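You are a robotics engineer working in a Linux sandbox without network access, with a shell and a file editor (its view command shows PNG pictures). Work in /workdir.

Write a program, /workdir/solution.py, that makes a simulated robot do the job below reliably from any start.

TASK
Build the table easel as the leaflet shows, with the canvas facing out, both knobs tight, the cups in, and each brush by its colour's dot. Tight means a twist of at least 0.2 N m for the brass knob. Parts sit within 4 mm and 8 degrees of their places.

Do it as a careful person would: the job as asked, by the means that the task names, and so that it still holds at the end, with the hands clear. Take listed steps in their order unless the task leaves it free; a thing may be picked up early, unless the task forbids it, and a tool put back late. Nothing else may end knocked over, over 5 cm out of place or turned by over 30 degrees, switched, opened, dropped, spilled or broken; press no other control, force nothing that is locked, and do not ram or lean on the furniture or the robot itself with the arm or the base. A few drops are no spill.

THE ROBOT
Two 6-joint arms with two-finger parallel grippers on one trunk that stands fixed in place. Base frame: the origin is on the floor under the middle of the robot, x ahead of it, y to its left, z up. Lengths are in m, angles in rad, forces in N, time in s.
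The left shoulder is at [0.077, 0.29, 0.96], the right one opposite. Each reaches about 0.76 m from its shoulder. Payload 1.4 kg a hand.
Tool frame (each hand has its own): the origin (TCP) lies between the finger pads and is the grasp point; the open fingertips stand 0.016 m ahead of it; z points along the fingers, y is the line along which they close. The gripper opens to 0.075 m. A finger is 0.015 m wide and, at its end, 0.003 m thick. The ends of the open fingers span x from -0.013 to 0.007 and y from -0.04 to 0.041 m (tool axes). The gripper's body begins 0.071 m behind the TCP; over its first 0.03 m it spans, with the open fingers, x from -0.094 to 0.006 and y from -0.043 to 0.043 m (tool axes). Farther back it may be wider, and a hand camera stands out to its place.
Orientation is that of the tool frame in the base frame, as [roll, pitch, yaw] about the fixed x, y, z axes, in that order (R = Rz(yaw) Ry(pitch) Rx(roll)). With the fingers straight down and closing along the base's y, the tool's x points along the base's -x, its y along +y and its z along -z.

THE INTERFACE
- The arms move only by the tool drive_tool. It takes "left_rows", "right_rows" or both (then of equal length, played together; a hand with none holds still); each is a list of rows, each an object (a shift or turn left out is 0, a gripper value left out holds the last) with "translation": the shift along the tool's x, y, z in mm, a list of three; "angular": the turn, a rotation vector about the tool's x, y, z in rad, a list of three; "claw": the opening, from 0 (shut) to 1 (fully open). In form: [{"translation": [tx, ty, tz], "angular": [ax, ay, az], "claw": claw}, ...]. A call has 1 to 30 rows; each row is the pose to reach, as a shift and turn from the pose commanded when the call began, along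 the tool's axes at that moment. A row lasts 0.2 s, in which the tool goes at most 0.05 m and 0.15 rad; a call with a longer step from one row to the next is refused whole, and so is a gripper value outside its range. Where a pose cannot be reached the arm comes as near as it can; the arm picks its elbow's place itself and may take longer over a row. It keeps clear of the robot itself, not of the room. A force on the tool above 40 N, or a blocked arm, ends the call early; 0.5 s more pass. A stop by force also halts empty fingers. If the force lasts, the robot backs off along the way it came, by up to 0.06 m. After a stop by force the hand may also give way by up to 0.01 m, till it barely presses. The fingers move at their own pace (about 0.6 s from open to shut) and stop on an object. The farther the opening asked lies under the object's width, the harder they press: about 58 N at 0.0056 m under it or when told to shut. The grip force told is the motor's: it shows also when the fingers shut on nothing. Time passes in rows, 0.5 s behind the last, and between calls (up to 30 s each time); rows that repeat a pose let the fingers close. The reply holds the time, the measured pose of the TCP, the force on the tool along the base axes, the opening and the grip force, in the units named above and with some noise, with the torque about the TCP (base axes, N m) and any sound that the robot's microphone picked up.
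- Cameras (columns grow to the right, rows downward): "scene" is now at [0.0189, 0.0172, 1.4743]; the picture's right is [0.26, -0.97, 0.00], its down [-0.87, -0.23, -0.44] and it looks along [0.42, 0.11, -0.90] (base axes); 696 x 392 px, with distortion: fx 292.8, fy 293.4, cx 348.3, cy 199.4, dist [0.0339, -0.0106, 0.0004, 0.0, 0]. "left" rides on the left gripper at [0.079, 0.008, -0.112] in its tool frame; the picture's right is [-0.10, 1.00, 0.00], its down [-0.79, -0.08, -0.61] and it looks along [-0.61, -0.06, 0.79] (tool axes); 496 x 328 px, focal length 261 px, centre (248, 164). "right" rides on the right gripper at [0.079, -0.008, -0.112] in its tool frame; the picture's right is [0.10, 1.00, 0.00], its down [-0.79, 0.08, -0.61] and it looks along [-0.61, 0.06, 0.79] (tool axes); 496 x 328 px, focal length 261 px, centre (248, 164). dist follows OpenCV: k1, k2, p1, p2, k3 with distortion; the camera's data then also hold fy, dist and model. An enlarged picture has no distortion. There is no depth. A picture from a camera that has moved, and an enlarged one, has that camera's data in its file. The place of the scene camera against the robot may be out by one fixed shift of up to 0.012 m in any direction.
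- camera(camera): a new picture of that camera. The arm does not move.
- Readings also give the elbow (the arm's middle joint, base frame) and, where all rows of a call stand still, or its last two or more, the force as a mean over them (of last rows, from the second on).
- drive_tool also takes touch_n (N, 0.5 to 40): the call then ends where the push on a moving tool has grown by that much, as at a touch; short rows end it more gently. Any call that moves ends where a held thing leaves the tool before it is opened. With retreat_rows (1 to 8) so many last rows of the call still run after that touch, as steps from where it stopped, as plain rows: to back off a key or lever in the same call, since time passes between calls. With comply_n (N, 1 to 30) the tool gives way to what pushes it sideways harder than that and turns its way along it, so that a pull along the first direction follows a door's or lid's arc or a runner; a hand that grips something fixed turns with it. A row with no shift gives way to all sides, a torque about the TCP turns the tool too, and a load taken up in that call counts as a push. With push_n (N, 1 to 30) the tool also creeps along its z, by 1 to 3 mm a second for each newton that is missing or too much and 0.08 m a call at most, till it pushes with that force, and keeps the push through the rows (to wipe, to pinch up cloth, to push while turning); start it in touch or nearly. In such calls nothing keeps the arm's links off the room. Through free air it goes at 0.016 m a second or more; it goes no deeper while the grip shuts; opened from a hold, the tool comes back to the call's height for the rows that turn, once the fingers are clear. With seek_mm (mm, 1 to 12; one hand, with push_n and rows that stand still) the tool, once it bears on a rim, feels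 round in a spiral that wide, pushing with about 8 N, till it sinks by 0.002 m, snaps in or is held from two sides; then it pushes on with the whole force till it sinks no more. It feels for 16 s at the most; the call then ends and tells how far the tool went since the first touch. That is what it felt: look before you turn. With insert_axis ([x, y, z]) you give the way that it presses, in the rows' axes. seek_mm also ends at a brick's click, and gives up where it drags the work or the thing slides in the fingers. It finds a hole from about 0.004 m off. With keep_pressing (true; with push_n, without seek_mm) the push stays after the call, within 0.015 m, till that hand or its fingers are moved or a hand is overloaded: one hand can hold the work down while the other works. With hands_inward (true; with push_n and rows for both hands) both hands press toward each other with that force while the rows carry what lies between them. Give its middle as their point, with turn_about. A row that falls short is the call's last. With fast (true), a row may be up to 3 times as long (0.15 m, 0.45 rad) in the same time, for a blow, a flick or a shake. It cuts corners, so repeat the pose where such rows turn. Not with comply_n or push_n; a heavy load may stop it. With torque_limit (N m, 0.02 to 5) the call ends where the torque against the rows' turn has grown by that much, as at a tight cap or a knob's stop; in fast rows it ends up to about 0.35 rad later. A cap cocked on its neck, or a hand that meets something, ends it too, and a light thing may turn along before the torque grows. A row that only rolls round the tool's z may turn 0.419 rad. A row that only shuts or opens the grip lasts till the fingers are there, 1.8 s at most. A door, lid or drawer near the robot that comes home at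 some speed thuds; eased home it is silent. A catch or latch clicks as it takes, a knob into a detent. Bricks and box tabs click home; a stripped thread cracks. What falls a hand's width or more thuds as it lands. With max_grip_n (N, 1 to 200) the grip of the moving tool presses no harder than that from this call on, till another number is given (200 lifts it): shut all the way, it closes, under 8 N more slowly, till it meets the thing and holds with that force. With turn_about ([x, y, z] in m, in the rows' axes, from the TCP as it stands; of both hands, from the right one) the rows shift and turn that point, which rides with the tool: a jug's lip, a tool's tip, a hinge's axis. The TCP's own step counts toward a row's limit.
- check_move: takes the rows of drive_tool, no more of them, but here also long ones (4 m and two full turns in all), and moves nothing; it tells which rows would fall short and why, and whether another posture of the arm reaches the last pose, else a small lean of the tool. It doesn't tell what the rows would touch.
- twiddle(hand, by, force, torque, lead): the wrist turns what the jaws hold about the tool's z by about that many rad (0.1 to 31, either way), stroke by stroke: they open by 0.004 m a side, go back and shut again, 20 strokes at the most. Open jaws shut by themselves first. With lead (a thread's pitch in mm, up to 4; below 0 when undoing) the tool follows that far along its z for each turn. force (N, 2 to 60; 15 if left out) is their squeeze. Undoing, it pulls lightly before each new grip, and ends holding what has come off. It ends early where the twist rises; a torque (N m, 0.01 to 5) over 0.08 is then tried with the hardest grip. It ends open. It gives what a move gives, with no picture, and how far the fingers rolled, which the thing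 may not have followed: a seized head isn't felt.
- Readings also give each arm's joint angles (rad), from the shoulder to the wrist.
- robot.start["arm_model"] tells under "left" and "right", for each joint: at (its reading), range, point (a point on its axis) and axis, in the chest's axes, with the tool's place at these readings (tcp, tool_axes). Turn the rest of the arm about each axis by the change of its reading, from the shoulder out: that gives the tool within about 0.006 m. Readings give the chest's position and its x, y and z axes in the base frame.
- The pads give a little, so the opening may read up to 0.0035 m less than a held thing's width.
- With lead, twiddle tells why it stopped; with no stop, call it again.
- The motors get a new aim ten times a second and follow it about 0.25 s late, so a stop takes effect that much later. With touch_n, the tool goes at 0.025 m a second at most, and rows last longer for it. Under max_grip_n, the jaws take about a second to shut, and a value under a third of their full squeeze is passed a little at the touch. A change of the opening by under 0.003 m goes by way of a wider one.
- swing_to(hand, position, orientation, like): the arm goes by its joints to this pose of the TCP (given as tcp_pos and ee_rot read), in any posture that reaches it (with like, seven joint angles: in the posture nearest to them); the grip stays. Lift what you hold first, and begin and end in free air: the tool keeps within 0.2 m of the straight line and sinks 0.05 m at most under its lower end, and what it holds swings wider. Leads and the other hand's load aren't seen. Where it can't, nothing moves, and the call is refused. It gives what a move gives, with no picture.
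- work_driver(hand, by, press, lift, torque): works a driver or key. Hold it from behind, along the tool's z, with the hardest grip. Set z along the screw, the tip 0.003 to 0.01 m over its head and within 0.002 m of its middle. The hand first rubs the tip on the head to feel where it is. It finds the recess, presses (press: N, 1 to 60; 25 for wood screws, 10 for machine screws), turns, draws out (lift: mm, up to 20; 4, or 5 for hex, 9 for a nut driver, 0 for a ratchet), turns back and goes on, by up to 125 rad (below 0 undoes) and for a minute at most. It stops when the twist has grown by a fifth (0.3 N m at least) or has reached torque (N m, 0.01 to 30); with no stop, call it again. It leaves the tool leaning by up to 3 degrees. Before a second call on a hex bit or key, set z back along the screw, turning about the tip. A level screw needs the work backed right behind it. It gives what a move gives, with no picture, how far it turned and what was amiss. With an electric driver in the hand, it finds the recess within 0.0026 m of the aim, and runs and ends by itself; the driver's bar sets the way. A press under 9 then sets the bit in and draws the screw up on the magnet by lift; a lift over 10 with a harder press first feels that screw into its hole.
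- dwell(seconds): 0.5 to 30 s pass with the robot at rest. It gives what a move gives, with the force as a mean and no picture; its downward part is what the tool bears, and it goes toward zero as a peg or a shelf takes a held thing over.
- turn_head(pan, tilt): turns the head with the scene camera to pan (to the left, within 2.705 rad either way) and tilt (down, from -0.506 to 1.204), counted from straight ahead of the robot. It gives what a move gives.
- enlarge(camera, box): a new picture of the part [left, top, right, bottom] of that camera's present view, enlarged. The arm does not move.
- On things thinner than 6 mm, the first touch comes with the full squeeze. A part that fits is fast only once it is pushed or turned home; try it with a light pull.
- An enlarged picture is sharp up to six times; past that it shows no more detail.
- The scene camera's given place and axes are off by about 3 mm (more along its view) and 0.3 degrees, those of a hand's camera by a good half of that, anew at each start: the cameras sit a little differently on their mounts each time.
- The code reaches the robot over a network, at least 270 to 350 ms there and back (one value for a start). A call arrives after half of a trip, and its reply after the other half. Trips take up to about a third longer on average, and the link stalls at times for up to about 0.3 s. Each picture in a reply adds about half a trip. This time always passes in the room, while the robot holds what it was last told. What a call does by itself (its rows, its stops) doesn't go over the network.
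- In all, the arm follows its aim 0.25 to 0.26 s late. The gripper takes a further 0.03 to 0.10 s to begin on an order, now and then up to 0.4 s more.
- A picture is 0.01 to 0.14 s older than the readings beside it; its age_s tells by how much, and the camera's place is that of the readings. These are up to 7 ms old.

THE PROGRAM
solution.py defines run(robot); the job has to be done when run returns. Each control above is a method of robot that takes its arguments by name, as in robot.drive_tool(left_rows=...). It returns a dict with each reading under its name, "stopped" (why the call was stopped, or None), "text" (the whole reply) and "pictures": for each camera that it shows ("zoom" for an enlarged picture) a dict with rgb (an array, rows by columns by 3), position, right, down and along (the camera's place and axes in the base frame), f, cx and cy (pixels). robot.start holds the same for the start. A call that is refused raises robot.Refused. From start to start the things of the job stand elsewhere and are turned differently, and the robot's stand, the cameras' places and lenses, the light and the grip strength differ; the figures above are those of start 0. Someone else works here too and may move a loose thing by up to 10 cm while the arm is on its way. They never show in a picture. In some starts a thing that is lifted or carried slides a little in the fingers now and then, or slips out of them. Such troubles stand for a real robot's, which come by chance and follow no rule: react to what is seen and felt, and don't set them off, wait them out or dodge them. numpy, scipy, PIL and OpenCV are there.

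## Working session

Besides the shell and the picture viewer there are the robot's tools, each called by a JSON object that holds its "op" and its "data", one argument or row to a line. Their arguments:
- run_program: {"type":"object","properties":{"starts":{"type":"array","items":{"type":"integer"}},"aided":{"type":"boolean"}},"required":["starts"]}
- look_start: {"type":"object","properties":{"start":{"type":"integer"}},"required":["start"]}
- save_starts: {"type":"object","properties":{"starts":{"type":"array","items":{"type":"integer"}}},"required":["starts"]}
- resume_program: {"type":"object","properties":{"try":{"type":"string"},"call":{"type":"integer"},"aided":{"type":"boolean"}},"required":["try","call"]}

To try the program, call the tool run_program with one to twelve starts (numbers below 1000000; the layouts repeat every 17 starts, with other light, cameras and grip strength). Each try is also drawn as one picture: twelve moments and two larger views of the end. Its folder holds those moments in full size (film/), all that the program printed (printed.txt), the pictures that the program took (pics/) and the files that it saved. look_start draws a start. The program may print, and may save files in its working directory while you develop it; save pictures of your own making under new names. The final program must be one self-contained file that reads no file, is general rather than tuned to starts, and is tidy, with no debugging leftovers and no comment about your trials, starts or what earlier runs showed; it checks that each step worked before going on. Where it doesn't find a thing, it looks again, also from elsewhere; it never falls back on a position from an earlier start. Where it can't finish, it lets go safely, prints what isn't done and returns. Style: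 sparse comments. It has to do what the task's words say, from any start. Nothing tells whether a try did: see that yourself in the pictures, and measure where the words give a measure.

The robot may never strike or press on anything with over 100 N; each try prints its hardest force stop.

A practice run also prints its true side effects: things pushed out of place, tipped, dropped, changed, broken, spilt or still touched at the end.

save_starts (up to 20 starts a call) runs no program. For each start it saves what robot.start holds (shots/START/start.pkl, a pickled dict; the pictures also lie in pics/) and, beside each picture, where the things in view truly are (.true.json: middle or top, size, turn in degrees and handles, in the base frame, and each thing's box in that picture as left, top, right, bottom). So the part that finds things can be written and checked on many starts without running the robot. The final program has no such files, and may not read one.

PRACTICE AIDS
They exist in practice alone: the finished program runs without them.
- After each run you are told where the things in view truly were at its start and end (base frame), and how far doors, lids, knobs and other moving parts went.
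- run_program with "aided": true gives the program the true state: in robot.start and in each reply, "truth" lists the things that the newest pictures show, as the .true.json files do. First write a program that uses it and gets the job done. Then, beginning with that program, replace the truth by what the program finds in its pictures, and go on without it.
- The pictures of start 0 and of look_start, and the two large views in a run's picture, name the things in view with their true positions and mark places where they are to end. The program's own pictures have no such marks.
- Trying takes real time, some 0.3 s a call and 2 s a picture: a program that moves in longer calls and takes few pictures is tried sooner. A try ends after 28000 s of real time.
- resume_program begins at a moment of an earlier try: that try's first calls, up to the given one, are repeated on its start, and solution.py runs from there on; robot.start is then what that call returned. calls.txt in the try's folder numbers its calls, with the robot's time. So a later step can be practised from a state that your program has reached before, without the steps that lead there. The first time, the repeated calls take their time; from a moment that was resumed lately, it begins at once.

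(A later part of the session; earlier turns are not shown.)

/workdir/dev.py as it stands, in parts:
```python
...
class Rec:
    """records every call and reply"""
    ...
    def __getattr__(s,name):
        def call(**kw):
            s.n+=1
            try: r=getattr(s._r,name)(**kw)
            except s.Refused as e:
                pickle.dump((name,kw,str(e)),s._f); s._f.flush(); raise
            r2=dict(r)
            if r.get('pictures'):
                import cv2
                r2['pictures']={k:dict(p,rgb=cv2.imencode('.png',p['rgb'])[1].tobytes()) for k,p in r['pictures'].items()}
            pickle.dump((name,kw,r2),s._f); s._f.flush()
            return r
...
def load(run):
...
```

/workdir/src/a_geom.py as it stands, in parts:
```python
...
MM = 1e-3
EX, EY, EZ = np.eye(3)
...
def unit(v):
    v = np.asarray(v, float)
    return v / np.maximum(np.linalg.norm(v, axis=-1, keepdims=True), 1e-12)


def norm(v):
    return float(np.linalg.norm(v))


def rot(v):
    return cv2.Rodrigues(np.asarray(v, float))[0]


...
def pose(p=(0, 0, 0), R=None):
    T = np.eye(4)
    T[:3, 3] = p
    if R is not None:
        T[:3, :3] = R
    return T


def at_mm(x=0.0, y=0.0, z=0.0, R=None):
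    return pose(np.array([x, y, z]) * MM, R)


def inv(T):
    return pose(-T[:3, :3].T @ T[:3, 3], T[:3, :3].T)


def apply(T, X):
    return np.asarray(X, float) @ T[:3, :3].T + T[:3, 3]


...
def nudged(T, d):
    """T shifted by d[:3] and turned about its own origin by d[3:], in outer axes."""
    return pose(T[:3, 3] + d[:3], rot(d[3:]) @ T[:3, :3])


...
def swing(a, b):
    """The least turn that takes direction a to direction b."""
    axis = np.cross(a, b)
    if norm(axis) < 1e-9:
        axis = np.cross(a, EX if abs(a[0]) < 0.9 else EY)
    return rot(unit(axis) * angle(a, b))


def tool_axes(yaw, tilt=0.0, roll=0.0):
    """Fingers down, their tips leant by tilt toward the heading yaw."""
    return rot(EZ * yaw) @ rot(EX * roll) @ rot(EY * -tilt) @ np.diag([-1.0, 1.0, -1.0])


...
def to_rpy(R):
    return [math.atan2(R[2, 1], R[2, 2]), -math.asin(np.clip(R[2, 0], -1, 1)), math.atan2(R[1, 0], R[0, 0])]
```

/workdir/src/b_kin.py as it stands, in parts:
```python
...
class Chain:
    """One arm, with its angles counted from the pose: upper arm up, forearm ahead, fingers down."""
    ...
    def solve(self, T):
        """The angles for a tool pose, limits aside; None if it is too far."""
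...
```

View /workdir/tmp/a.png

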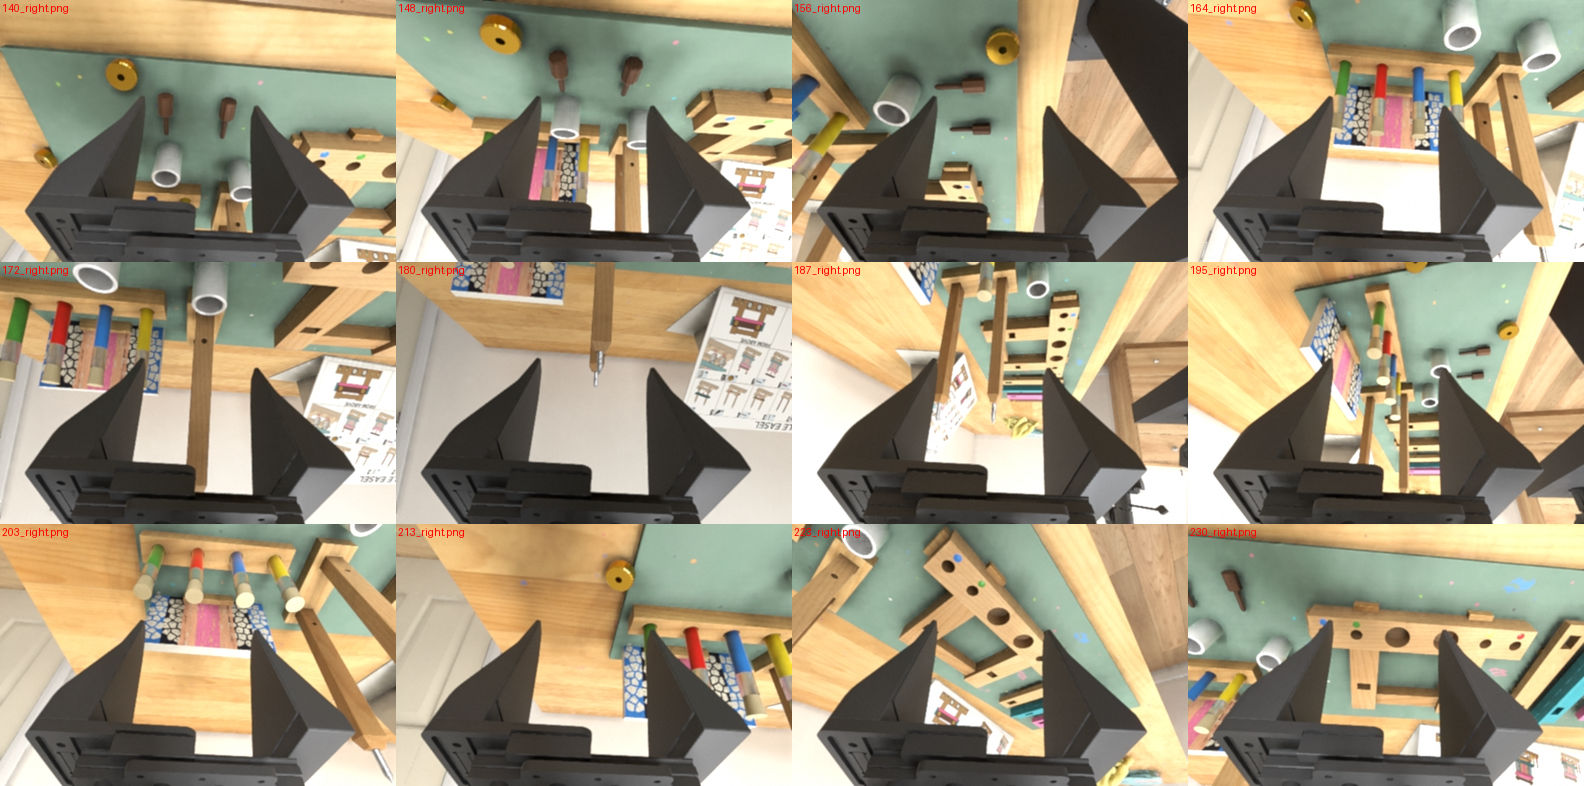

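View /workdir/tmp/b.png

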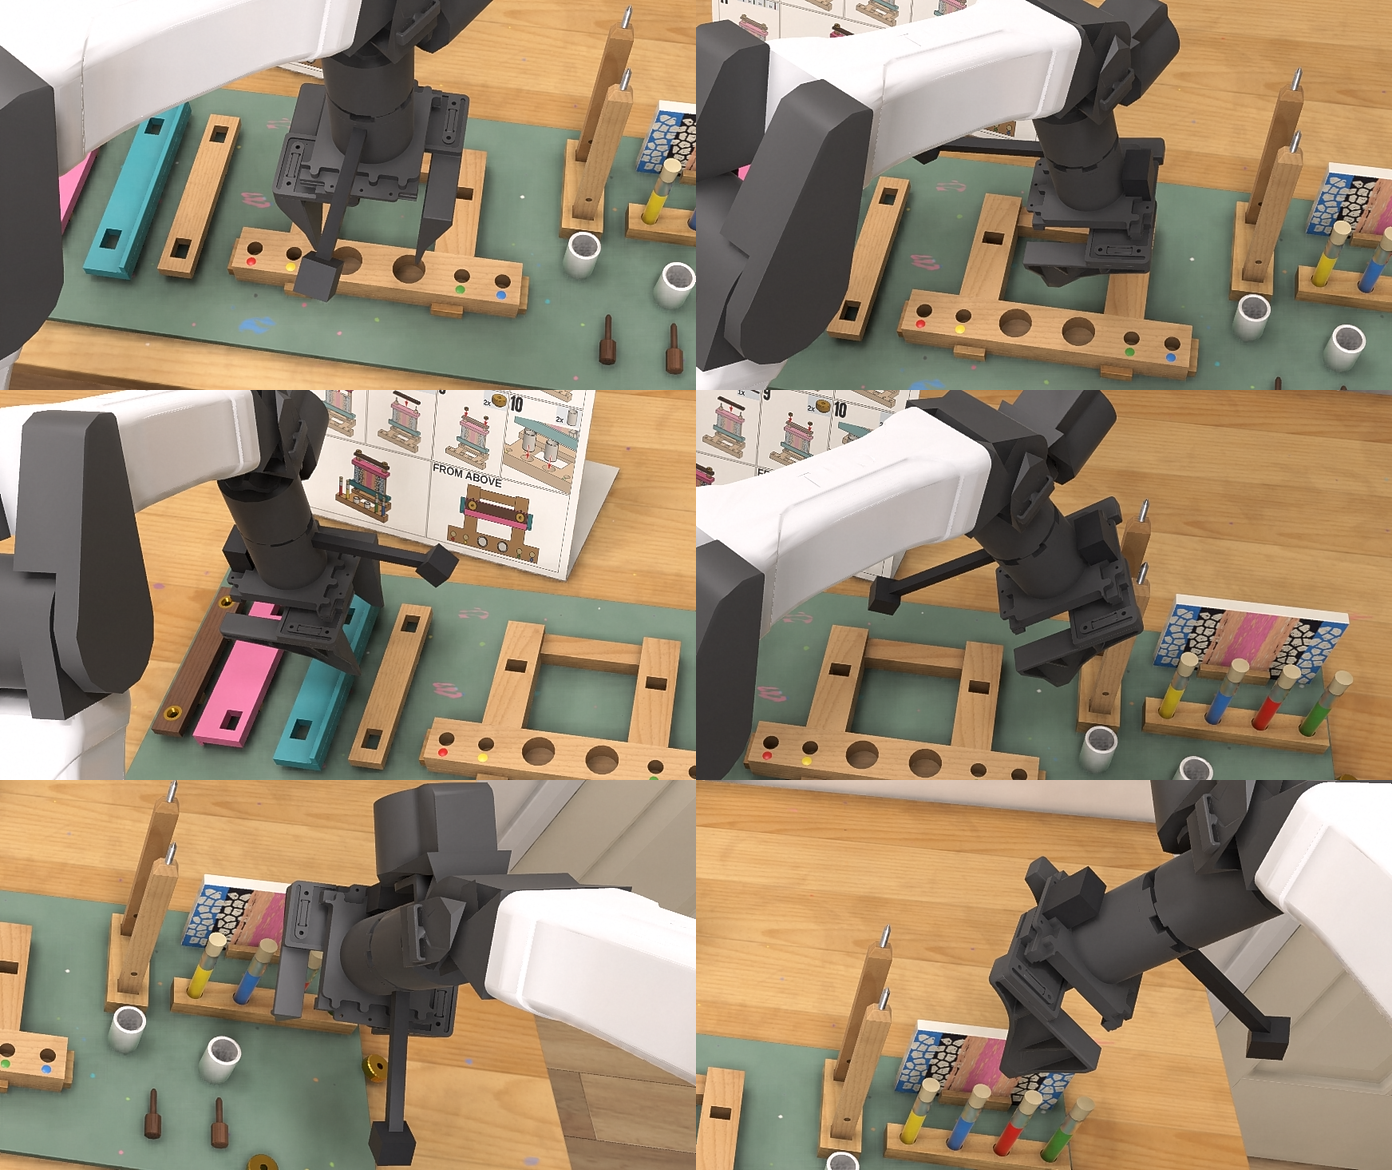

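```bash
cd /workdir && cat > src/c_shape.py <<'EOF'
from b_kin import *  #dev


# ---------------------------------------------------------------- shapes (given in mm, kept in m)

class Shape:
    """Convex solids, for sight lines and clearance, with the edges and colours that a camera sees."""

    def __init__(self):
        self.solids, self.corners, self.edges, self.spots, self.paints = [], [], [], [], []

    def solid(self, points):
        points = np.array(points, float) * MM
        hull = ConvexHull(points)
        self.solids.append(np.unique(hull.equations.round(7), axis=0))
        self.corners.append(points[hull.vertices])
        return hull

    def spot(self, point, normal, paint):
        self.spots.append([*point, *normal])
        self.paints.append(paint)

    def hull(self, points, paint=None):
        hull = self.solid(points)
        for i, face in enumerate(hull.simplices):
            n = hull.equations[i, :3]
            for j in hull.neighbors[i]:
                if j > i and n @ hull.equations[j, :3] < 0.9999:
                    a, b = hull.points[sorted(set(face) & set(hull.simplices[j]))]
                    m = hull.equations[j, :3]
                    self.edges.append([*a, *b, *n, *m, n @ m < 0.9, len(self.solids) - 1])
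            a, b, c = hull.points[face]
            if paint and norm(np.cross(b - a, c - a)) > 4e-4:
                for w in ((1, 1, 1), (4, 1, 1), (1, 4, 1), (1, 1, 4)):
                    self.spot(np.dot(w, [a, b, c]) / sum(w), n, paint)
        return self

    def box(self, xs, ys, zs, paint=None):
        return self.hull(list(itertools.product(xs, ys, zs)), paint)

    def outline(self, points, normal):
        points = np.array(points, float) * MM
        for a, b in zip(points, np.roll(points, -1, axis=0)):
            self.edges.append([*a, *b, *normal, *normal, True, -1])
        return self

    def slot(self, x, y, z, dx, dy, up=1):
        signs = ((-1, -1), (1, -1), (1, 1), (-1, 1))
        return self.outline([(x + i * dx / 2, y + j * dy / 2, z) for i, j in signs], EZ * up)

    def ring(self, centre, radius, normal=EZ):
        return self.outline(np.array(centre) + radius * 1.003 * circle(32) @ swing(EZ, normal).T, normal)

    def lathe(self, profile, paint=None, rims=None):
        """A convex body of revolution about z, from (radius, z) pairs; rims lists the sharp ones."""
        self.solid([p for r, z in profile for p in circle(10) * r * 0.99 + EZ * z])
        spokes, mids = circle(40), circle(40, 0.5)
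        slopes = [(0, -1)] + [unit([z1 - z0, r0 - r1]) for (r0, z0), (r1, z1) in zip(profile, profile[1:])] + [(0, 1)]
        normals = [mids * s[0] + EZ * s[1] for s in slopes]
        rings = [(spokes * r * 1.001 + EZ * z) * MM for r, z in profile]
        for k, ring in enumerate(rings):
            sharp = k in rims if rims is not None else np.dot(slopes[k], slopes[k + 1]) < 0.8
            for i in range(40):
                self.edges.append([*ring[i], *ring[(i + 1) % 40], *normals[k][i], *normals[k + 1][i], sharp, -1])
            for i in range(40 if k else 0):
                self.edges.append([*rings[k - 1][i], *ring[i], *normals[k][i - 1], *normals[k][i], False, -1])
                if paint and i % 3 == 0 and profile[k][1] - profile[k - 1][1] > 5:
                    for s in (0.25, 0.5, 0.75):
                        self.spot(s * ring[i] + (1 - s) * rings[k - 1][i], normals[k][i], paint)
        return self

    def done(self):
        self.edges = np.array(self.edges, float).reshape(-1, 14)
        self.spots, self.paints = np.array(self.spots, float).reshape(-1, 6), np.array(self.paints)
        self.points = np.vstack(self.corners)
        self.low, self.high = self.points.min(0), self.points.max(0)
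        self.middle = (self.low + self.high) / 2
        self.radius = np.linalg.norm(self.points - self.middle, axis=1).max()
        self.planes = np.vstack(self.solids)
        self.firsts = np.cumsum([0] + [len(s) for s in self.solids[:-1]])
        return self

    def depths(self, X):
        """For each point and solid, about how far the point is outside it."""
        return np.maximum.reduceat(X @ self.planes[:, :3].T + self.planes[:, 3], self.firsts, axis=1)

    def hides(self, eye, X, grow):
        ray = X - eye
        s = np.clip(ray @ (self.middle - eye) / np.maximum((ray * ray).sum(1), 1e-12), 0, 1)
        near = np.linalg.norm(eye + ray * s[:, None] - self.middle, axis=1) < self.radius + max(grow, 0)
        hidden = np.zeros(len(X), bool)
        if near.any():
            start = self.planes[:, :3] @ eye + self.planes[:, 3] - grow
            rate = ray[near] @ self.planes[:, :3].T
            rate[np.abs(rate) < 1e-12] = 1e-12
            t = -start / rate
            enter = np.maximum.reduceat(np.where(rate < 0, t, 0), self.firsts, axis=1)
            leave = np.minimum.reduceat(np.where(rate > 0, t, 1), self.firsts, axis=1)
            hidden[near] = (np.maximum(enter, 0) < np.minimum(leave, 1)).any(1)
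        return hidden

    def sample(self, eye, step):
        """Points, tangents and edge numbers on the edges seen from eye, step rad apart."""
        e = self.edges
        sight = unit(eye - (e[:, :3] + e[:, 3:6]) / 2)
        f1, f2 = (e[:, 6:9] * sight).sum(1), (e[:, 9:12] * sight).sum(1)
        flat = (e[:, 6:9] == e[:, 9:12]).all(1)
        crease = (e[:, 12] > 0) & (np.minimum(f1, f2) > np.where(flat, 0.2, 0.1))
        index = np.flatnonzero(crease | (f1 * f2 < 0))
        a, b = e[index, :3], e[index, 3:6]
        arc = np.linalg.norm(unit(a - eye) - unit(b - eye), axis=1)
        ends = np.cumsum(arc)
        marks = np.arange(step / 2, ends[-1] if len(ends) else 0, step)
        k = np.searchsorted(ends, marks)
        s = (ends[k] - marks) / arc[k]
        da, db = np.linalg.norm(a[k] - eye, axis=1), np.linalg.norm(b[k] - eye, axis=1)
        s = (s / da / (s / da + (1 - s) / db))[:, None]
        X, tangent, index = a[k] * s + b[k] * (1 - s), unit(b[k] - a[k]), index[k]
        keep = ~self.hides(eye, X, -0.15 * MM)
        if len(self.solids) > 1 and len(X):
            keep &= (e[index, 13] < 0) | ((self.depths(X) < 0.05 * MM).sum(1) < 2)
        return X[keep], tangent[keep], index[keep]


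def circle(n, phase=0.0):
    a = (np.arange(n) + phase) * 2 * math.pi / n
    return np.stack([np.cos(a), np.sin(a), 0 * a], axis=1)


def span(size, middle=0.0):
    return middle - size / 2, middle + size / 2
EOF
cat > src/e_vision.py <<'EOF'
from d_models import *  #dev


# ---------------------------------------------------------------- pictures and edge fitting

class View:
    """A picture without distortion; told is the camera's reported pose, T the best known one."""

    def __init__(self, picture, camera):
        self.camera, self.rgb = camera, np.ascontiguousarray(picture['rgb'], np.uint8)
        self.f, self.c = picture['f'], np.array([picture['cx'], picture['cy']]) - 0.5
        if picture.get('dist') is not None:
            K = np.array([[self.f, 0, self.c[0]], [0, picture.get('fy', self.f), self.c[1]], [0, 0, 1]])
            square = np.array([[self.f, 0, self.c[0]], [0, self.f, self.c[1]], [0, 0, 1]])
            self.rgb = cv2.undistort(self.rgb, K, np.array(picture['dist'], float), None, square)
        u, _, vt = np.linalg.svd(np.array([picture['right'], picture['down'], picture['along']], float).T)
        self.told = pose(picture['position'], u @ vt)
        self.T = self.told
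        self.size = np.array(self.rgb.shape[1::-1])
        self.robot = []
        self._tones = self._distances = None

    def project(self, X, T=None):
        P = apply(inv(self.T if T is None else T), X)
        return P[..., :2] / np.maximum(P[..., 2:], 1e-3) * self.f + self.c

    def inside(self, uv, margin=3):
        return ((uv > margin) & (uv < self.size - 1 - margin)).all(-1)

    def ray(self, uv):
        uv = (np.asarray(uv, float) - self.c) / self.f
        return unit(np.concatenate([uv, np.ones_like(uv[..., :1])], -1) @ self.T[:3, :3].T)

    def on_level(self, uv, z):
        ray = self.ray(uv)
        return self.T[:3, 3] + ray * (z - self.T[2, 3]) / np.minimum(ray[..., 2:], -1e-3)

    def tones(self):
        """Log brightness and two log colour differences."""
        if self._tones is None:
            mix = np.array([[0.3, 0.5, 0.2], [0.8, -0.8, 0], [0.25, 0.25, -0.5]], np.float32)
            self._tones = cv2.transform(cv2.GaussianBlur(self.rgb.astype(np.float32), (0, 0), 0.7), mix)
        return self._tones

    def distances(self):
        """For eight directions, each pixel's distance from the nearest edge that runs that way."""
        if self._distances is None:
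            tones = cv2.GaussianBlur(self.tones(), (0, 0), 0.8)
            gx, gy = cv2.Sobel(tones, -1, 1, 0), cv2.Sobel(tones, -1, 0, 1)
            best = (gx * gx + gy * gy).argmax(2)[..., None]
            scale = 1000 / (tones[..., 0] + 50)
            gx, gy = (np.take_along_axis(g, best, 2)[..., 0] * scale for g in (gx, gy))
            edge = cv2.Canny(gx.astype(np.int16), gy.astype(np.int16), 130, 220, L2gradient=True) > 0
            way = np.arctan2(gy, gx) / math.pi * 8
            maps = [edge & (np.abs((way - k + 4) % 8 - 4) < 0.95) for k in range(8)]
            self._distances = np.stack([cv2.distanceTransform((~m).astype(np.uint8), cv2.DIST_L2, 3) for m in maps])
            self._distances[:, [0, -1], :] = self._distances[:, :, [0, -1]] = 99
            np.minimum(self._distances, 99, out=self._distances)
        return self._distances

    def crossings(self, uv, normal, reach):
        """Along each normal: the offsets of the edges met and their strengths (0 to 1)."""
        d = np.arange(-reach - 2, reach + 3, dtype=np.float32)
        line = 0
        for t in (-1.5, 0, 1.5):
            p = uv + t * normal[:, ::-1] * [1, -1]
            xy = (p[:, None] + d[None, :, None] * normal[:, None]).astype(np.float32)
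            line = line + cv2.remap(self.tones(), xy, None, cv2.INTER_LINEAR, borderMode=cv2.BORDER_REPLICATE) / 3
        g = np.linalg.norm(line[:, 2:] - line[:, :-2], axis=2)
        a, b, c = g[:, :-2], g[:, 1:-1], g[:, 2:]
        peak = (b > a) & (b >= c)
        offset = d[2:-2] + np.where(peak, (c - a) / np.maximum(2 * (2 * b - a - c), 1e-6), 0)
        contrast = (b / (line[:, 2:-2, 0] + 50) / 0.07) ** 3
        return offset, peak * contrast / (1 + contrast)


def unhidden(eye, X, blockers):
    keep = np.ones(len(X), bool)
    for shape, T, grow in blockers:
        if keep.any():
            back = inv(T)
            keep[keep] = ~shape.hides(apply(back, eye), apply(back, X[keep]), grow)
    return keep


class Sight:
    """A shape in a view. The unknowns x (unit normal beforehand) nudge it by moves @ x, the camera by sways @ x."""

    def __init__(self, view, shape, T, moves=None, sways=None, blockers=(), thing=None):
        n = (moves if moves is not None else sways).shape[1]
        self.view, self.shape, self.T, self.blockers, self.thing = view, shape, T, blockers, thing
        self.moves = np.zeros((6, n)) if moves is None else moves
        self.sways = np.zeros((6, n)) if sways is None else sways

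    def prepare(self, x, step):
        view = self.view
        C, T = nudged(view.T, self.sways @ x), nudged(self.T, self.moves @ x)
        eye = C[:3, 3]
        X, tangent, index = self.shape.sample(apply(inv(T), eye), step / view.f)
        X, tangent = apply(T, X), tangent @ T[:3, :3].T
        keep = view.inside(view.project(X, C)) & ((X - eye) @ C[:3, 2] > 0.03)
        keep[keep] = unhidden(eye, X[keep], self.blockers)
        self.X, tangent, self.index = X[keep], tangent[keep] @ C[:3, :3], index[keep]
        P = (self.X - eye) @ C[:3, :3]
        flat = P[:, :2] / P[:, 2:]
        self.uv = flat * view.f + view.c
        self.normal = unit(tangent[:, :2] - flat * tangent[:, 2:])[:, ::-1] * [1, -1]
        rates = []
        for k in (0, 1):
            g = (C[:3, k] - flat[:, k:k + 1] * C[:3, 2]) * view.f / P[:, 2:]
            rates.append(np.hstack([g, np.cross(self.X - T[:3, 3], g)]) @ self.moves
                         - np.hstack([g, np.cross(self.X - eye, g)]) @ self.sways)
        self.rates = np.stack(rates, 1)
        self.J = (self.rates * self.normal[:, :, None]).sum(1)


def search(sights, x, rng, tries=1500):
    """Coarse search for the unknowns, by annealed sampling on the edge maps. Gives distinct candidates."""
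    for s in sights:
        s.prepare(x, 5)
    total = sum(len(s.uv) for s in sights)
    if total < 6:
        return [x]
    stride = total // 260 + 1
    parts = []
    for s in sights:
        if len(s.uv):
            n = s.normal[::stride]
            way = np.round(np.arctan2(n[:, 1], n[:, 0]) / math.pi * 8).astype(int) % 8
            parts.append((s.view, s.uv[::stride].astype(np.float32), s.rates[::stride].astype(np.float32), way))
    count = sum(len(p[1]) for p in parts)
    J = np.vstack([s.J for s in sights])
    gains, basis = np.linalg.eigh(J.T @ J / len(J))
    gains = np.sqrt(np.maximum(gains, 1e-9))

    def score(xs, width):
        hits = 0
        for view, uv, rates, way in parts:
            d = (xs - x).T.astype(np.float32)
            u = np.clip(uv[:, :1] + rates[:, 0] @ d + 0.5, 0, view.size[0] - 1).astype(np.int32)
            v = np.clip(uv[:, 1:] + rates[:, 1] @ d + 0.5, 0, view.size[1] - 1).astype(np.int32)
            hits = hits + (1 / (1 + (view.distances()[way[:, None], v, u] / width) ** 2)).sum(0)
        return hits / count - 0.004 * (xs * xs).sum(1)

    width = float(np.clip(gains.max() / 4, 2, 9))
    xs = x + (rng.normal(size=(tries, len(x))) * np.where(gains > width / 2, 1.3, 0.3)) @ basis.T
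    xs[0] = x
    while True:
        xs = xs[np.argsort(-score(xs, width))[:300]]
        seen = (xs @ basis) * gains
        chosen, free = [], np.ones(len(xs), bool)
        while free.any() and len(chosen) < 12:
            chosen.append(int(free.argmax()))
            free &= np.linalg.norm(seen - seen[chosen[-1]], axis=1) > max(width * 0.7, 2)
        xs = xs[chosen]
        if width < 1.6:
            return list(xs[:3])
        steps = rng.normal(size=(len(xs), 50, len(x))) * np.minimum(0.35 * width / gains, 0.6)
        steps[:, 0] = 0
        xs = (xs[:, None] + steps @ basis.T).reshape(-1, len(x))
        width *= 0.75


def refine(sights, x, widths=(3.0, 1.5, 0.9), step=4):
    """Robust least squares on the edges near the outline. Gives x, its covariance and a score."""
    H, score = np.eye(len(x)), 0.0
    for width in widths:
        found = []
        for s in sights:
            s.prepare(x, step)
            s.match = np.zeros(len(s.uv))
            if len(s.uv):
                found.append((s, *s.view.crossings(s.uv, s.normal, int(2.5 * width + 2))))
        if not found:
            break
        J = np.vstack([s.J for s, _, _ in found])
        offset, strength = (np.vstack([f[k] for f in found]) for k in (1, 2))
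        trust = np.concatenate([np.full(len(s.J), 1 / (0.8 + len(s.J) / 150)) for s, _, _ in found])
        start = x
        for w in (width, width, 0.8 * width, 0.7 * width):
            miss = offset - (J @ (x - start))[:, None]
            like = strength * np.exp(-0.5 * (miss / w) ** 2)
            share = like / (like.sum(1, keepdims=True) + 0.15)
            H = np.eye(len(x)) + (J.T * (share.sum(1) * trust)) @ J
            x = x + np.linalg.solve(H, J.T @ ((share * miss).sum(1) * trust) - x)
        miss = offset - (J @ (x - start))[:, None]
        like = np.minimum(2 * strength, 1) * np.exp(-0.5 * miss ** 2)
        match, miss = like.max(1), miss[np.arange(len(J)), like.argmax(1)]
        score = match.mean() - 0.004 * x @ x
        for s, _, _ in found:
            s.match, match = match[:len(s.J)], match[len(s.J):]
            s.miss, miss = miss[:len(s.J)], miss[len(s.J):]
    return x, np.linalg.inv(H), score


def fit(sights, tries=1500):
    x = np.zeros(sights[0].moves.shape[1])
    if tries:
        starts = search(sights, x, np.random.default_rng(0), tries)
        x = max((refine(sights, s, (2.5, 1.2), 7) for s in starts), key=lambda r: r[2])[0]
    return refine(sights, x, (1.5, 0.9) if tries else (3.0, 1.5, 0.9))
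EOF
cat > src/d_models.py <<'EOF'
from c_shape import *  #dev
EOF
cat >> dev.py <<'EOF'
def draw(view, items, sc=2, T=None, blockers=(), step=3):
    """items: (shape,T) list"""
    import cv2
    from e_vision import Sight
    im=cv2.resize(view.rgb,None,fx=sc,fy=sc,interpolation=cv2.INTER_CUBIC)
    for k,(sh,Tb) in enumerate(items):
        s=Sight(view,sh,Tb,np.zeros((6,1)),blockers=list(blockers)+[(a,b,-0.0003) for j,(a,b) in enumerate(items) if j!=k]); s.prepare(np.zeros(1),step)
        for u,v in (s.uv+0.5)*sc-0.5:
            im[int(round(v)),int(round(u))]=(0,0,255); im[int(round(v)),int(round(u))+1]=(0,255,255)
    return im
def save(name,ims,cols=2):
    import cv2
    if not isinstance(ims,list): ims=[ims]
    h=max(i.shape[0] for i in ims); w=max(i.shape[1] for i in ims); cols=min(cols,len(ims))
    W=np.zeros((h*((len(ims)+cols-1)//cols),w*cols,3),np.uint8)
    for k,i in enumerate(ims): W[h*(k//cols):h*(k//cols)+i.shape[0],w*(k%cols):w*(k%cols)+i.shape[1]]=i
    cv2.imwrite(f'/workdir/tmp/{name}.png',W[:,:,::-1])
EOF
cat > tmp/t1.py <<'EOF'
import sys; sys.path.insert(0,'/workdir')
from dev import *
from e_vision import *
C=load(4)
V={i:View(list(r['pictures'].values())[0],k['camera']) for i,(n,k,r) in enumerate(C) if n in('camera','enlarge')}
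brace=Shape().box(span(190),span(32),span(12)).done(); rail=Shape().box(span(180),span(28),span(10)).done()
up=Shape().box(span(14),span(20),(30,190)).done(); cup=Shape().lathe([(15,0),(15,40)]).done()
cv=Shape().box(span(12),span(160),span(100)).done()
items=[(brace,at_mm(490,290,765)),(rail,at_mm(490,490,764)),(up,at_mm(520,-90,749)),(up,at_mm(590,-90,749)),(cup,at_mm(450,-177,749)),(cv,at_mm(600,-225,799))]
A=np.diag([.008]*3+[.005]*3)
S=[Sight(V[i],sh,T,sways=A) for i in (7,8,9,10,11) for sh,T in items]
t=time.time(); x,cov,sc=fit(S); print(time.time()-t,A@x,np.sqrt(np.diag(A@cov@A.T)),sc)
for i in V:
    if V[i].camera=='scene': V[i].T=nudged(V[i].T,A@x)
for i in (6,7,8,9,10,11): print(V[i].told[:3].ravel())
def ortho(v,x0,x1,y0,y1,z,k=4):
    xs=np.arange(x1,x0,-1/k); ys=np.arange(y1,y0,-1/k)
    X=np.stack(np.broadcast_arrays(xs[:,None],ys[None,:],z),-1)*MM
    im=cv2.remap(v.rgb,v.project(X).astype(np.float32),None,cv2.INTER_CUBIC)
    for xx in range(x0,x1,10):
        r=int((x1-xx)*k)-1; im[r,::4]=(0,0,255); cv2.putText(im,str(xx),(0,r),0,0.35,(255,255,255))
    for yy in range(y0,y1,10):
        c=int((y1-yy)*k)-1; im[::4,c]=(0,0,255); cv2.putText(im,str(yy),(c-10,10),0,0.35,(255,255,255))
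    return im
if __name__=='__main__':
  save('a',ortho(V[8],390,610,-50,250,773.))
EOF
python3 tmp/t1.py
```

```text
0.4210202693939209 [-0.0005  0.0046  0.0096  0.0001 -0.0007 -0.0001] [0.0009 0.0005 0.0006 0.0005 0.0013 0.0004] 0.7481899468675614
[ 0.151  -0.8327  0.5327  0.0292 -0.9885 -0.1272  0.0814  0.0114 -0.     -0.5389 -0.8424  1.4826]
[ 0.151  -0.8327  0.5327  0.0292 -0.9885 -0.1272  0.0814  0.0114 -0.     -0.5389 -0.8424  1.4826]
[ 0.151  -0.8327  0.5327  0.0292 -0.9885 -0.1272  0.0814  0.0114 -0.     -0.5389 -0.8424  1.4826]
[ 0.151  -0.8327  0.5327  0.0292 -0.9885 -0.1272  0.0814  0.0114 -0.     -0.5389 -0.8424  1.4826]
[ 0.151  -0.8327  0.5327  0.0292 -0.9885 -0.1272  0.0814  0.0114 -0.     -0.5389 -0.8424  1.4826]
[ 0.151  -0.8327  0.5327  0.0292 -0.9885 -0.1272  0.0814  0.0114 -0.     -0.5389 -0.8424  1.4826]
```

View /workdir/tmp/a.png

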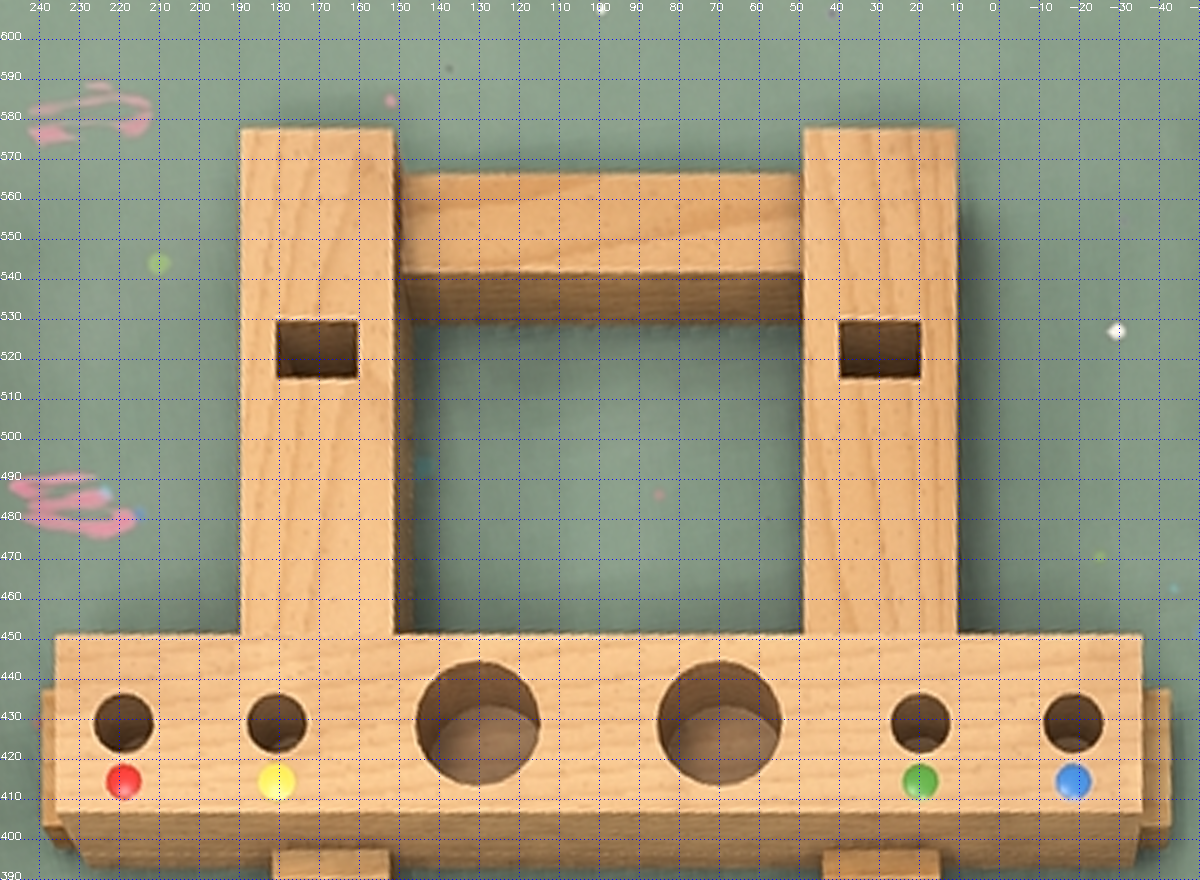

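```bash
cd /workdir && cat > tmp/t2.py <<'EOF'
from t1 import *
save('a',[ortho(V[9],370,610,260,530,771.,3),ortho(V[10],470,640,-330,-60,773.,3),ortho(V[6],200,900,-500,700,749.,0.6)],2)
def crop(i,u,v,w,h,k): return cv2.resize(V[i].rgb[v:v+h,u:u+w],None,fx=k,fy=k,interpolation=cv2.INTER_CUBIC)
save('b',[V[i].rgb[::-1,::-1] for i in (160,167,137,180,181,107,188,95,94)],3)
EOF
cd tmp; python3 t2.py >/dev/null
```

```text
(no output)
```

View /workdir/tmp/a.png

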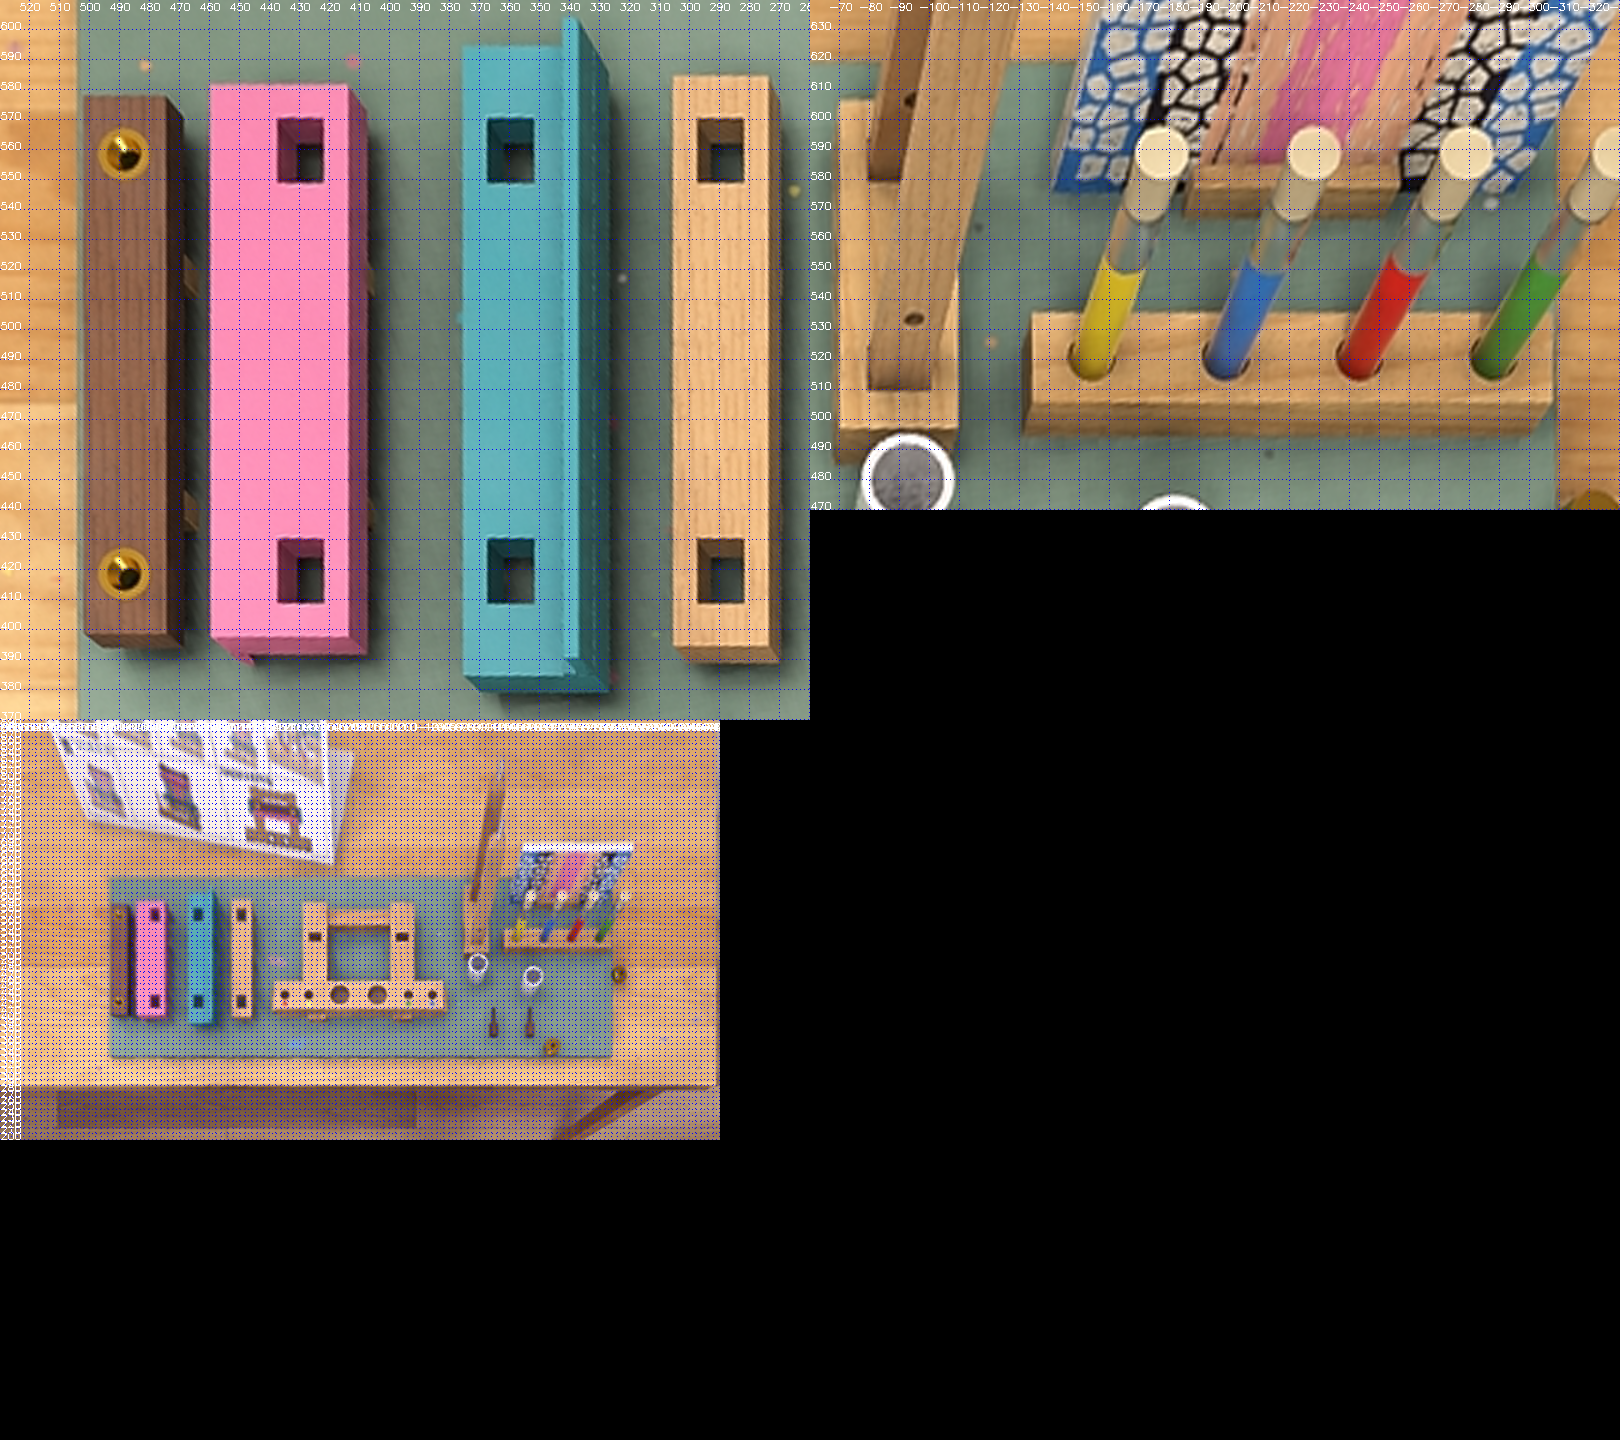

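View /workdir/tmp/b.png

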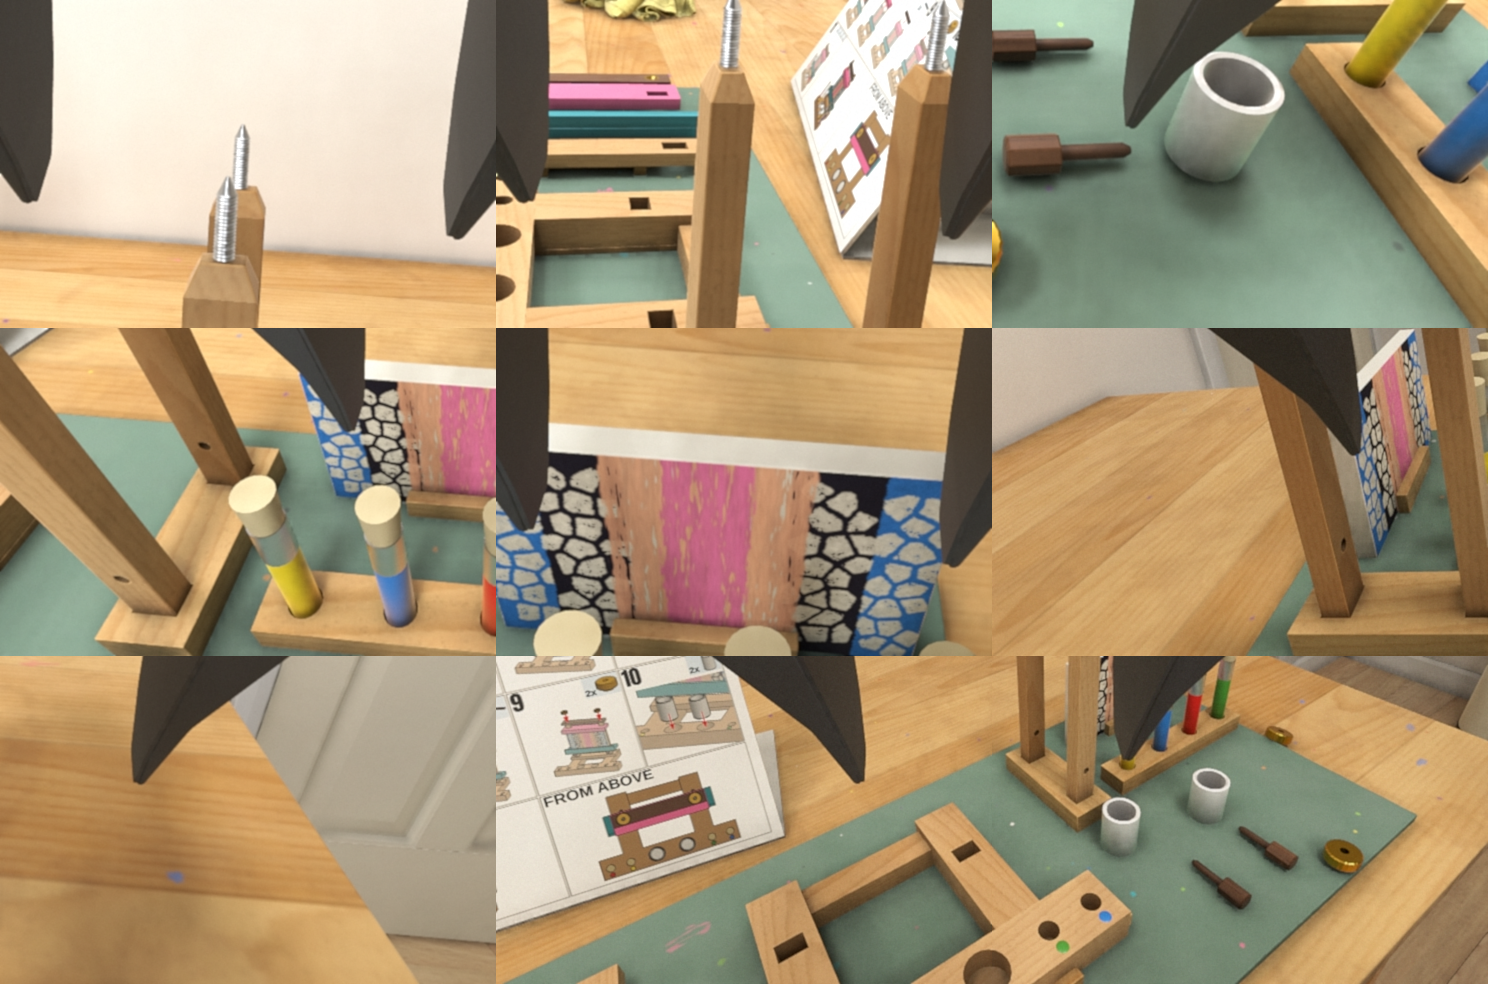

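```bash
cd /workdir && cat > solution.py <<'EOF'
import sys; sys.path.insert(0,'/workdir')
from dev import *
from b_kin import *
def run(robot):
    robot=Rec(robot); sys.stdout=open('log.txt','w',buffering=1)
    ch={h:Chain(robot.start['arm_model'][h],np.array([0,0,0.96])) for h in ('left','right')}
    def go(h,p,R):
        try: r=robot.swing_to(hand=h,position=list(p),orientation=to_rpy(R))
        except robot.Refused as e: print('refused',p,e); return False
        r=robot.dwell(seconds=0.5); return True
    def zoom(p,k=6):
        d=np.array(p)-pic['position']; z=d@pic['along']
        u,v=pic['cx']+pic['f']*(d@pic['right'])/z, pic['cy']+pic['f']*(d@pic['down'])/z
        w,h=696/k,392/k
        robot.enlarge(camera='scene',box=[int(u-w/2),int(v-h/2),int(u+w/2),int(v+h/2)])
    def show(tag,r,h='right'): print(tag,r['time_s'],r[h+'_tcp_pos'],r[h+'_ee_rot'],r[h+'_force'],r.get(h+'_mean force'),r[h+'_torque'],r[h+'_gripper_width'],r[h+'_finger_force'],r['stopped'],[k for k in r if k not in robot.start and 'joints allow' not in k and 'mean force' not in k])
    go('left',[0.15,0.58,1.0],tool_axes(1.0)); 
    robot.turn_head(pan=0.0,tilt=0.9); pic=robot.camera(camera='scene')['pictures']['scene']
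    go('right',[0.3,-0.3,1.1],tool_axes(0.3,0.9))
    p=np.array([0.36,0.0,1.1])
    for roll in (0,0.8,-0.75,-1.5,1.6,2.0,-2.0):
        R=tool_axes(1.57,1.57)@rot(EZ*roll)
        if go('right',p,R):
            zoom(p+R@[-0.02,0,-0.06],2.5)
            if roll in (0.8,-0.75):
                zoom(p+R@[-0.02,0,-0.15],1.3)
                robot.drive_tool(right_rows=[{'claw':0}]); zoom(p+R@[-0.02,0,-0.06],2.5);zoom(p,6); robot.drive_tool(right_rows=[{'claw':1}])
    go('right',[0.3,-0.4,1.1],tool_axes(0,1.2));go('left',[0.3,0.4,1.1],tool_axes(0,1.2))
    for c in (1,0.6,0.35,0.18,0.0):
        show('claw',robot.drive_tool(right_rows=[{'claw':c}],left_rows=[{'claw':c}]))
        for h in ch: robot.camera(camera=h); robot.enlarge(camera=h,box=[124,90,372,254])
    go('right',[0.36,-0.38,0.8],tool_axes(0,0))
    show('touch',robot.drive_tool(right_rows=[{'translation':[0,0,3*i]} for i in range(1,25)],touch_n=4))
    for k in range(5): show('press',robot.drive_tool(right_rows=[{'translation':[0,0,2]}]*3))
    show('dwell',robot.dwell(seconds=3))
    for k in range(9): show('back',robot.drive_tool(right_rows=[{'translation':[0,0,-2]}]*3))
    show('push',robot.drive_tool(right_rows=[{}]*15,push_n=8))
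    show('still',robot.drive_tool(right_rows=[{}]*3))
    show('up',robot.drive_tool(right_rows=[{'translation':[0,0,-10]}]*3))
    show('seek',robot.drive_tool(right_rows=[{}]*5,push_n=8,seek_mm=2))
    show('still',robot.drive_tool(right_rows=[{}]*3))
    show('up',robot.drive_tool(right_rows=[{'translation':[0,0,-10]}]*3))
EOF
```

```text
(no output)
```

{"op": "run_program", "data": {
  "starts": [0],
  "aided": true
}}

```text
start 0: the program crashed; ended at 16 s after 13 calls; force stops 0; side effects: none; picture: runs/005_start0/film.png
truly, at the start (base frame, m): easel upright middle [0.59, -0.09, 0.863], turned -90.0 degrees; ledge peg middle [0.394, -0.12, 0.756], turned -90.0 degrees; easel upright middle [0.52, -0.09, 0.863], turned -90.0 degrees; ledge peg middle [0.394, -0.18, 0.756], turned -90.0 degrees; bottom brace middle [0.49, 0.29, 0.765], turned 0.0 degrees; canvas ledge middle [0.49, 0.354, 0.771], turned 0.0 degrees; canvas clamp middle [0.49, 0.437, 0.761], turned -180.0 degrees; top rail middle [0.49, 0.49, 0.764], turned 0.0 degrees; painted canvas middle [0.6, -0.225, 0.799], turned -90.0 degrees; dipping cup middle [0.47, -0.09, 0.769], turned 51.0 degrees; dipping cup middle [0.45, -0.177, 0.769], turned -90.0 degrees; red stencil brush middle [0.525, -0.245, 0.802], turned -90.0 degrees; yellow stencil brush middle [0.525, -0.155, 0.802], turned -90.0 degrees; green stencil brush middle [0.525, -0.29, 0.802], turned -90.0 degrees; blue stencil brush middle [0.525, -0.2, 0.802], turned -90.0 degrees; brass knob middle [0.352, -0.216, 0.756], turned 163.0 degrees
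truly, at the end (base frame, m): easel upright middle [0.59, -0.09, 0.863], turned -90.0 degrees; ledge peg middle [0.394, -0.12, 0.756], turned -90.0 degrees; easel upright middle [0.52, -0.09, 0.863], turned -90.0 degrees; ledge peg middle [0.394, -0.18, 0.756], turned -90.0 degrees; bottom brace middle [0.49, 0.29, 0.765], turned 0.0 degrees; canvas ledge middle [0.49, 0.354, 0.771], turned 0.0 degrees; canvas clamp middle [0.49, 0.437, 0.761], turned -180.0 degrees; top rail middle [0.49, 0.49, 0.764], turned 0.0 degrees; painted canvas middle [0.6, -0.225, 0.799], turned -90.0 degrees; dipping cup middle [0.47, -0.09, 0.769], turned 51.0 degrees; dipping cup middle [0.45, -0.177, 0.769], turned -90.0 degrees; red stencil brush middle [0.525, -0.245, 0.802], turned -90.0 degrees; yellow stencil brush middle [0.525, -0.155, 0.802], turned -90.0 degrees; green stencil brush middle [0.525, -0.29, 0.802], turned -90.0 degrees; blue stencil brush middle [0.525, -0.2, 0.802], turned -90.0 degrees; brass knob middle [0.352, -0.216, 0.756], turned 163.0 degrees
Traceback (most recent call last):
  File "solution.py", line 26, in run
    zoom(p+R@[-0.02,0,-0.15],1.3)
    ~~~~^^^^^^^^^^^^^^^^^^^^^^^^^
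  File "solution.py", line 15, in zoom
    robot.enlarge(camera='scene',box=[int(u-w/2),int(v-h/2),int(u+w/2),int(v+h/2)])
    ~~~~~~~~~~~~~^^^^^^^^^^^^^^^^^^^^^^^^^^^^^^^^^^^^^^^^^^^^^^^^^^^^^^^^^^^^^^^^^^
  File "/workdir/dev.py", line 13, in call
    try: r=getattr(s._r,name)(**kw)
           ~~~~~~~~~~~~~~~~~~^^^^^^
Refused: 703 is not a number from 0 to 696
```

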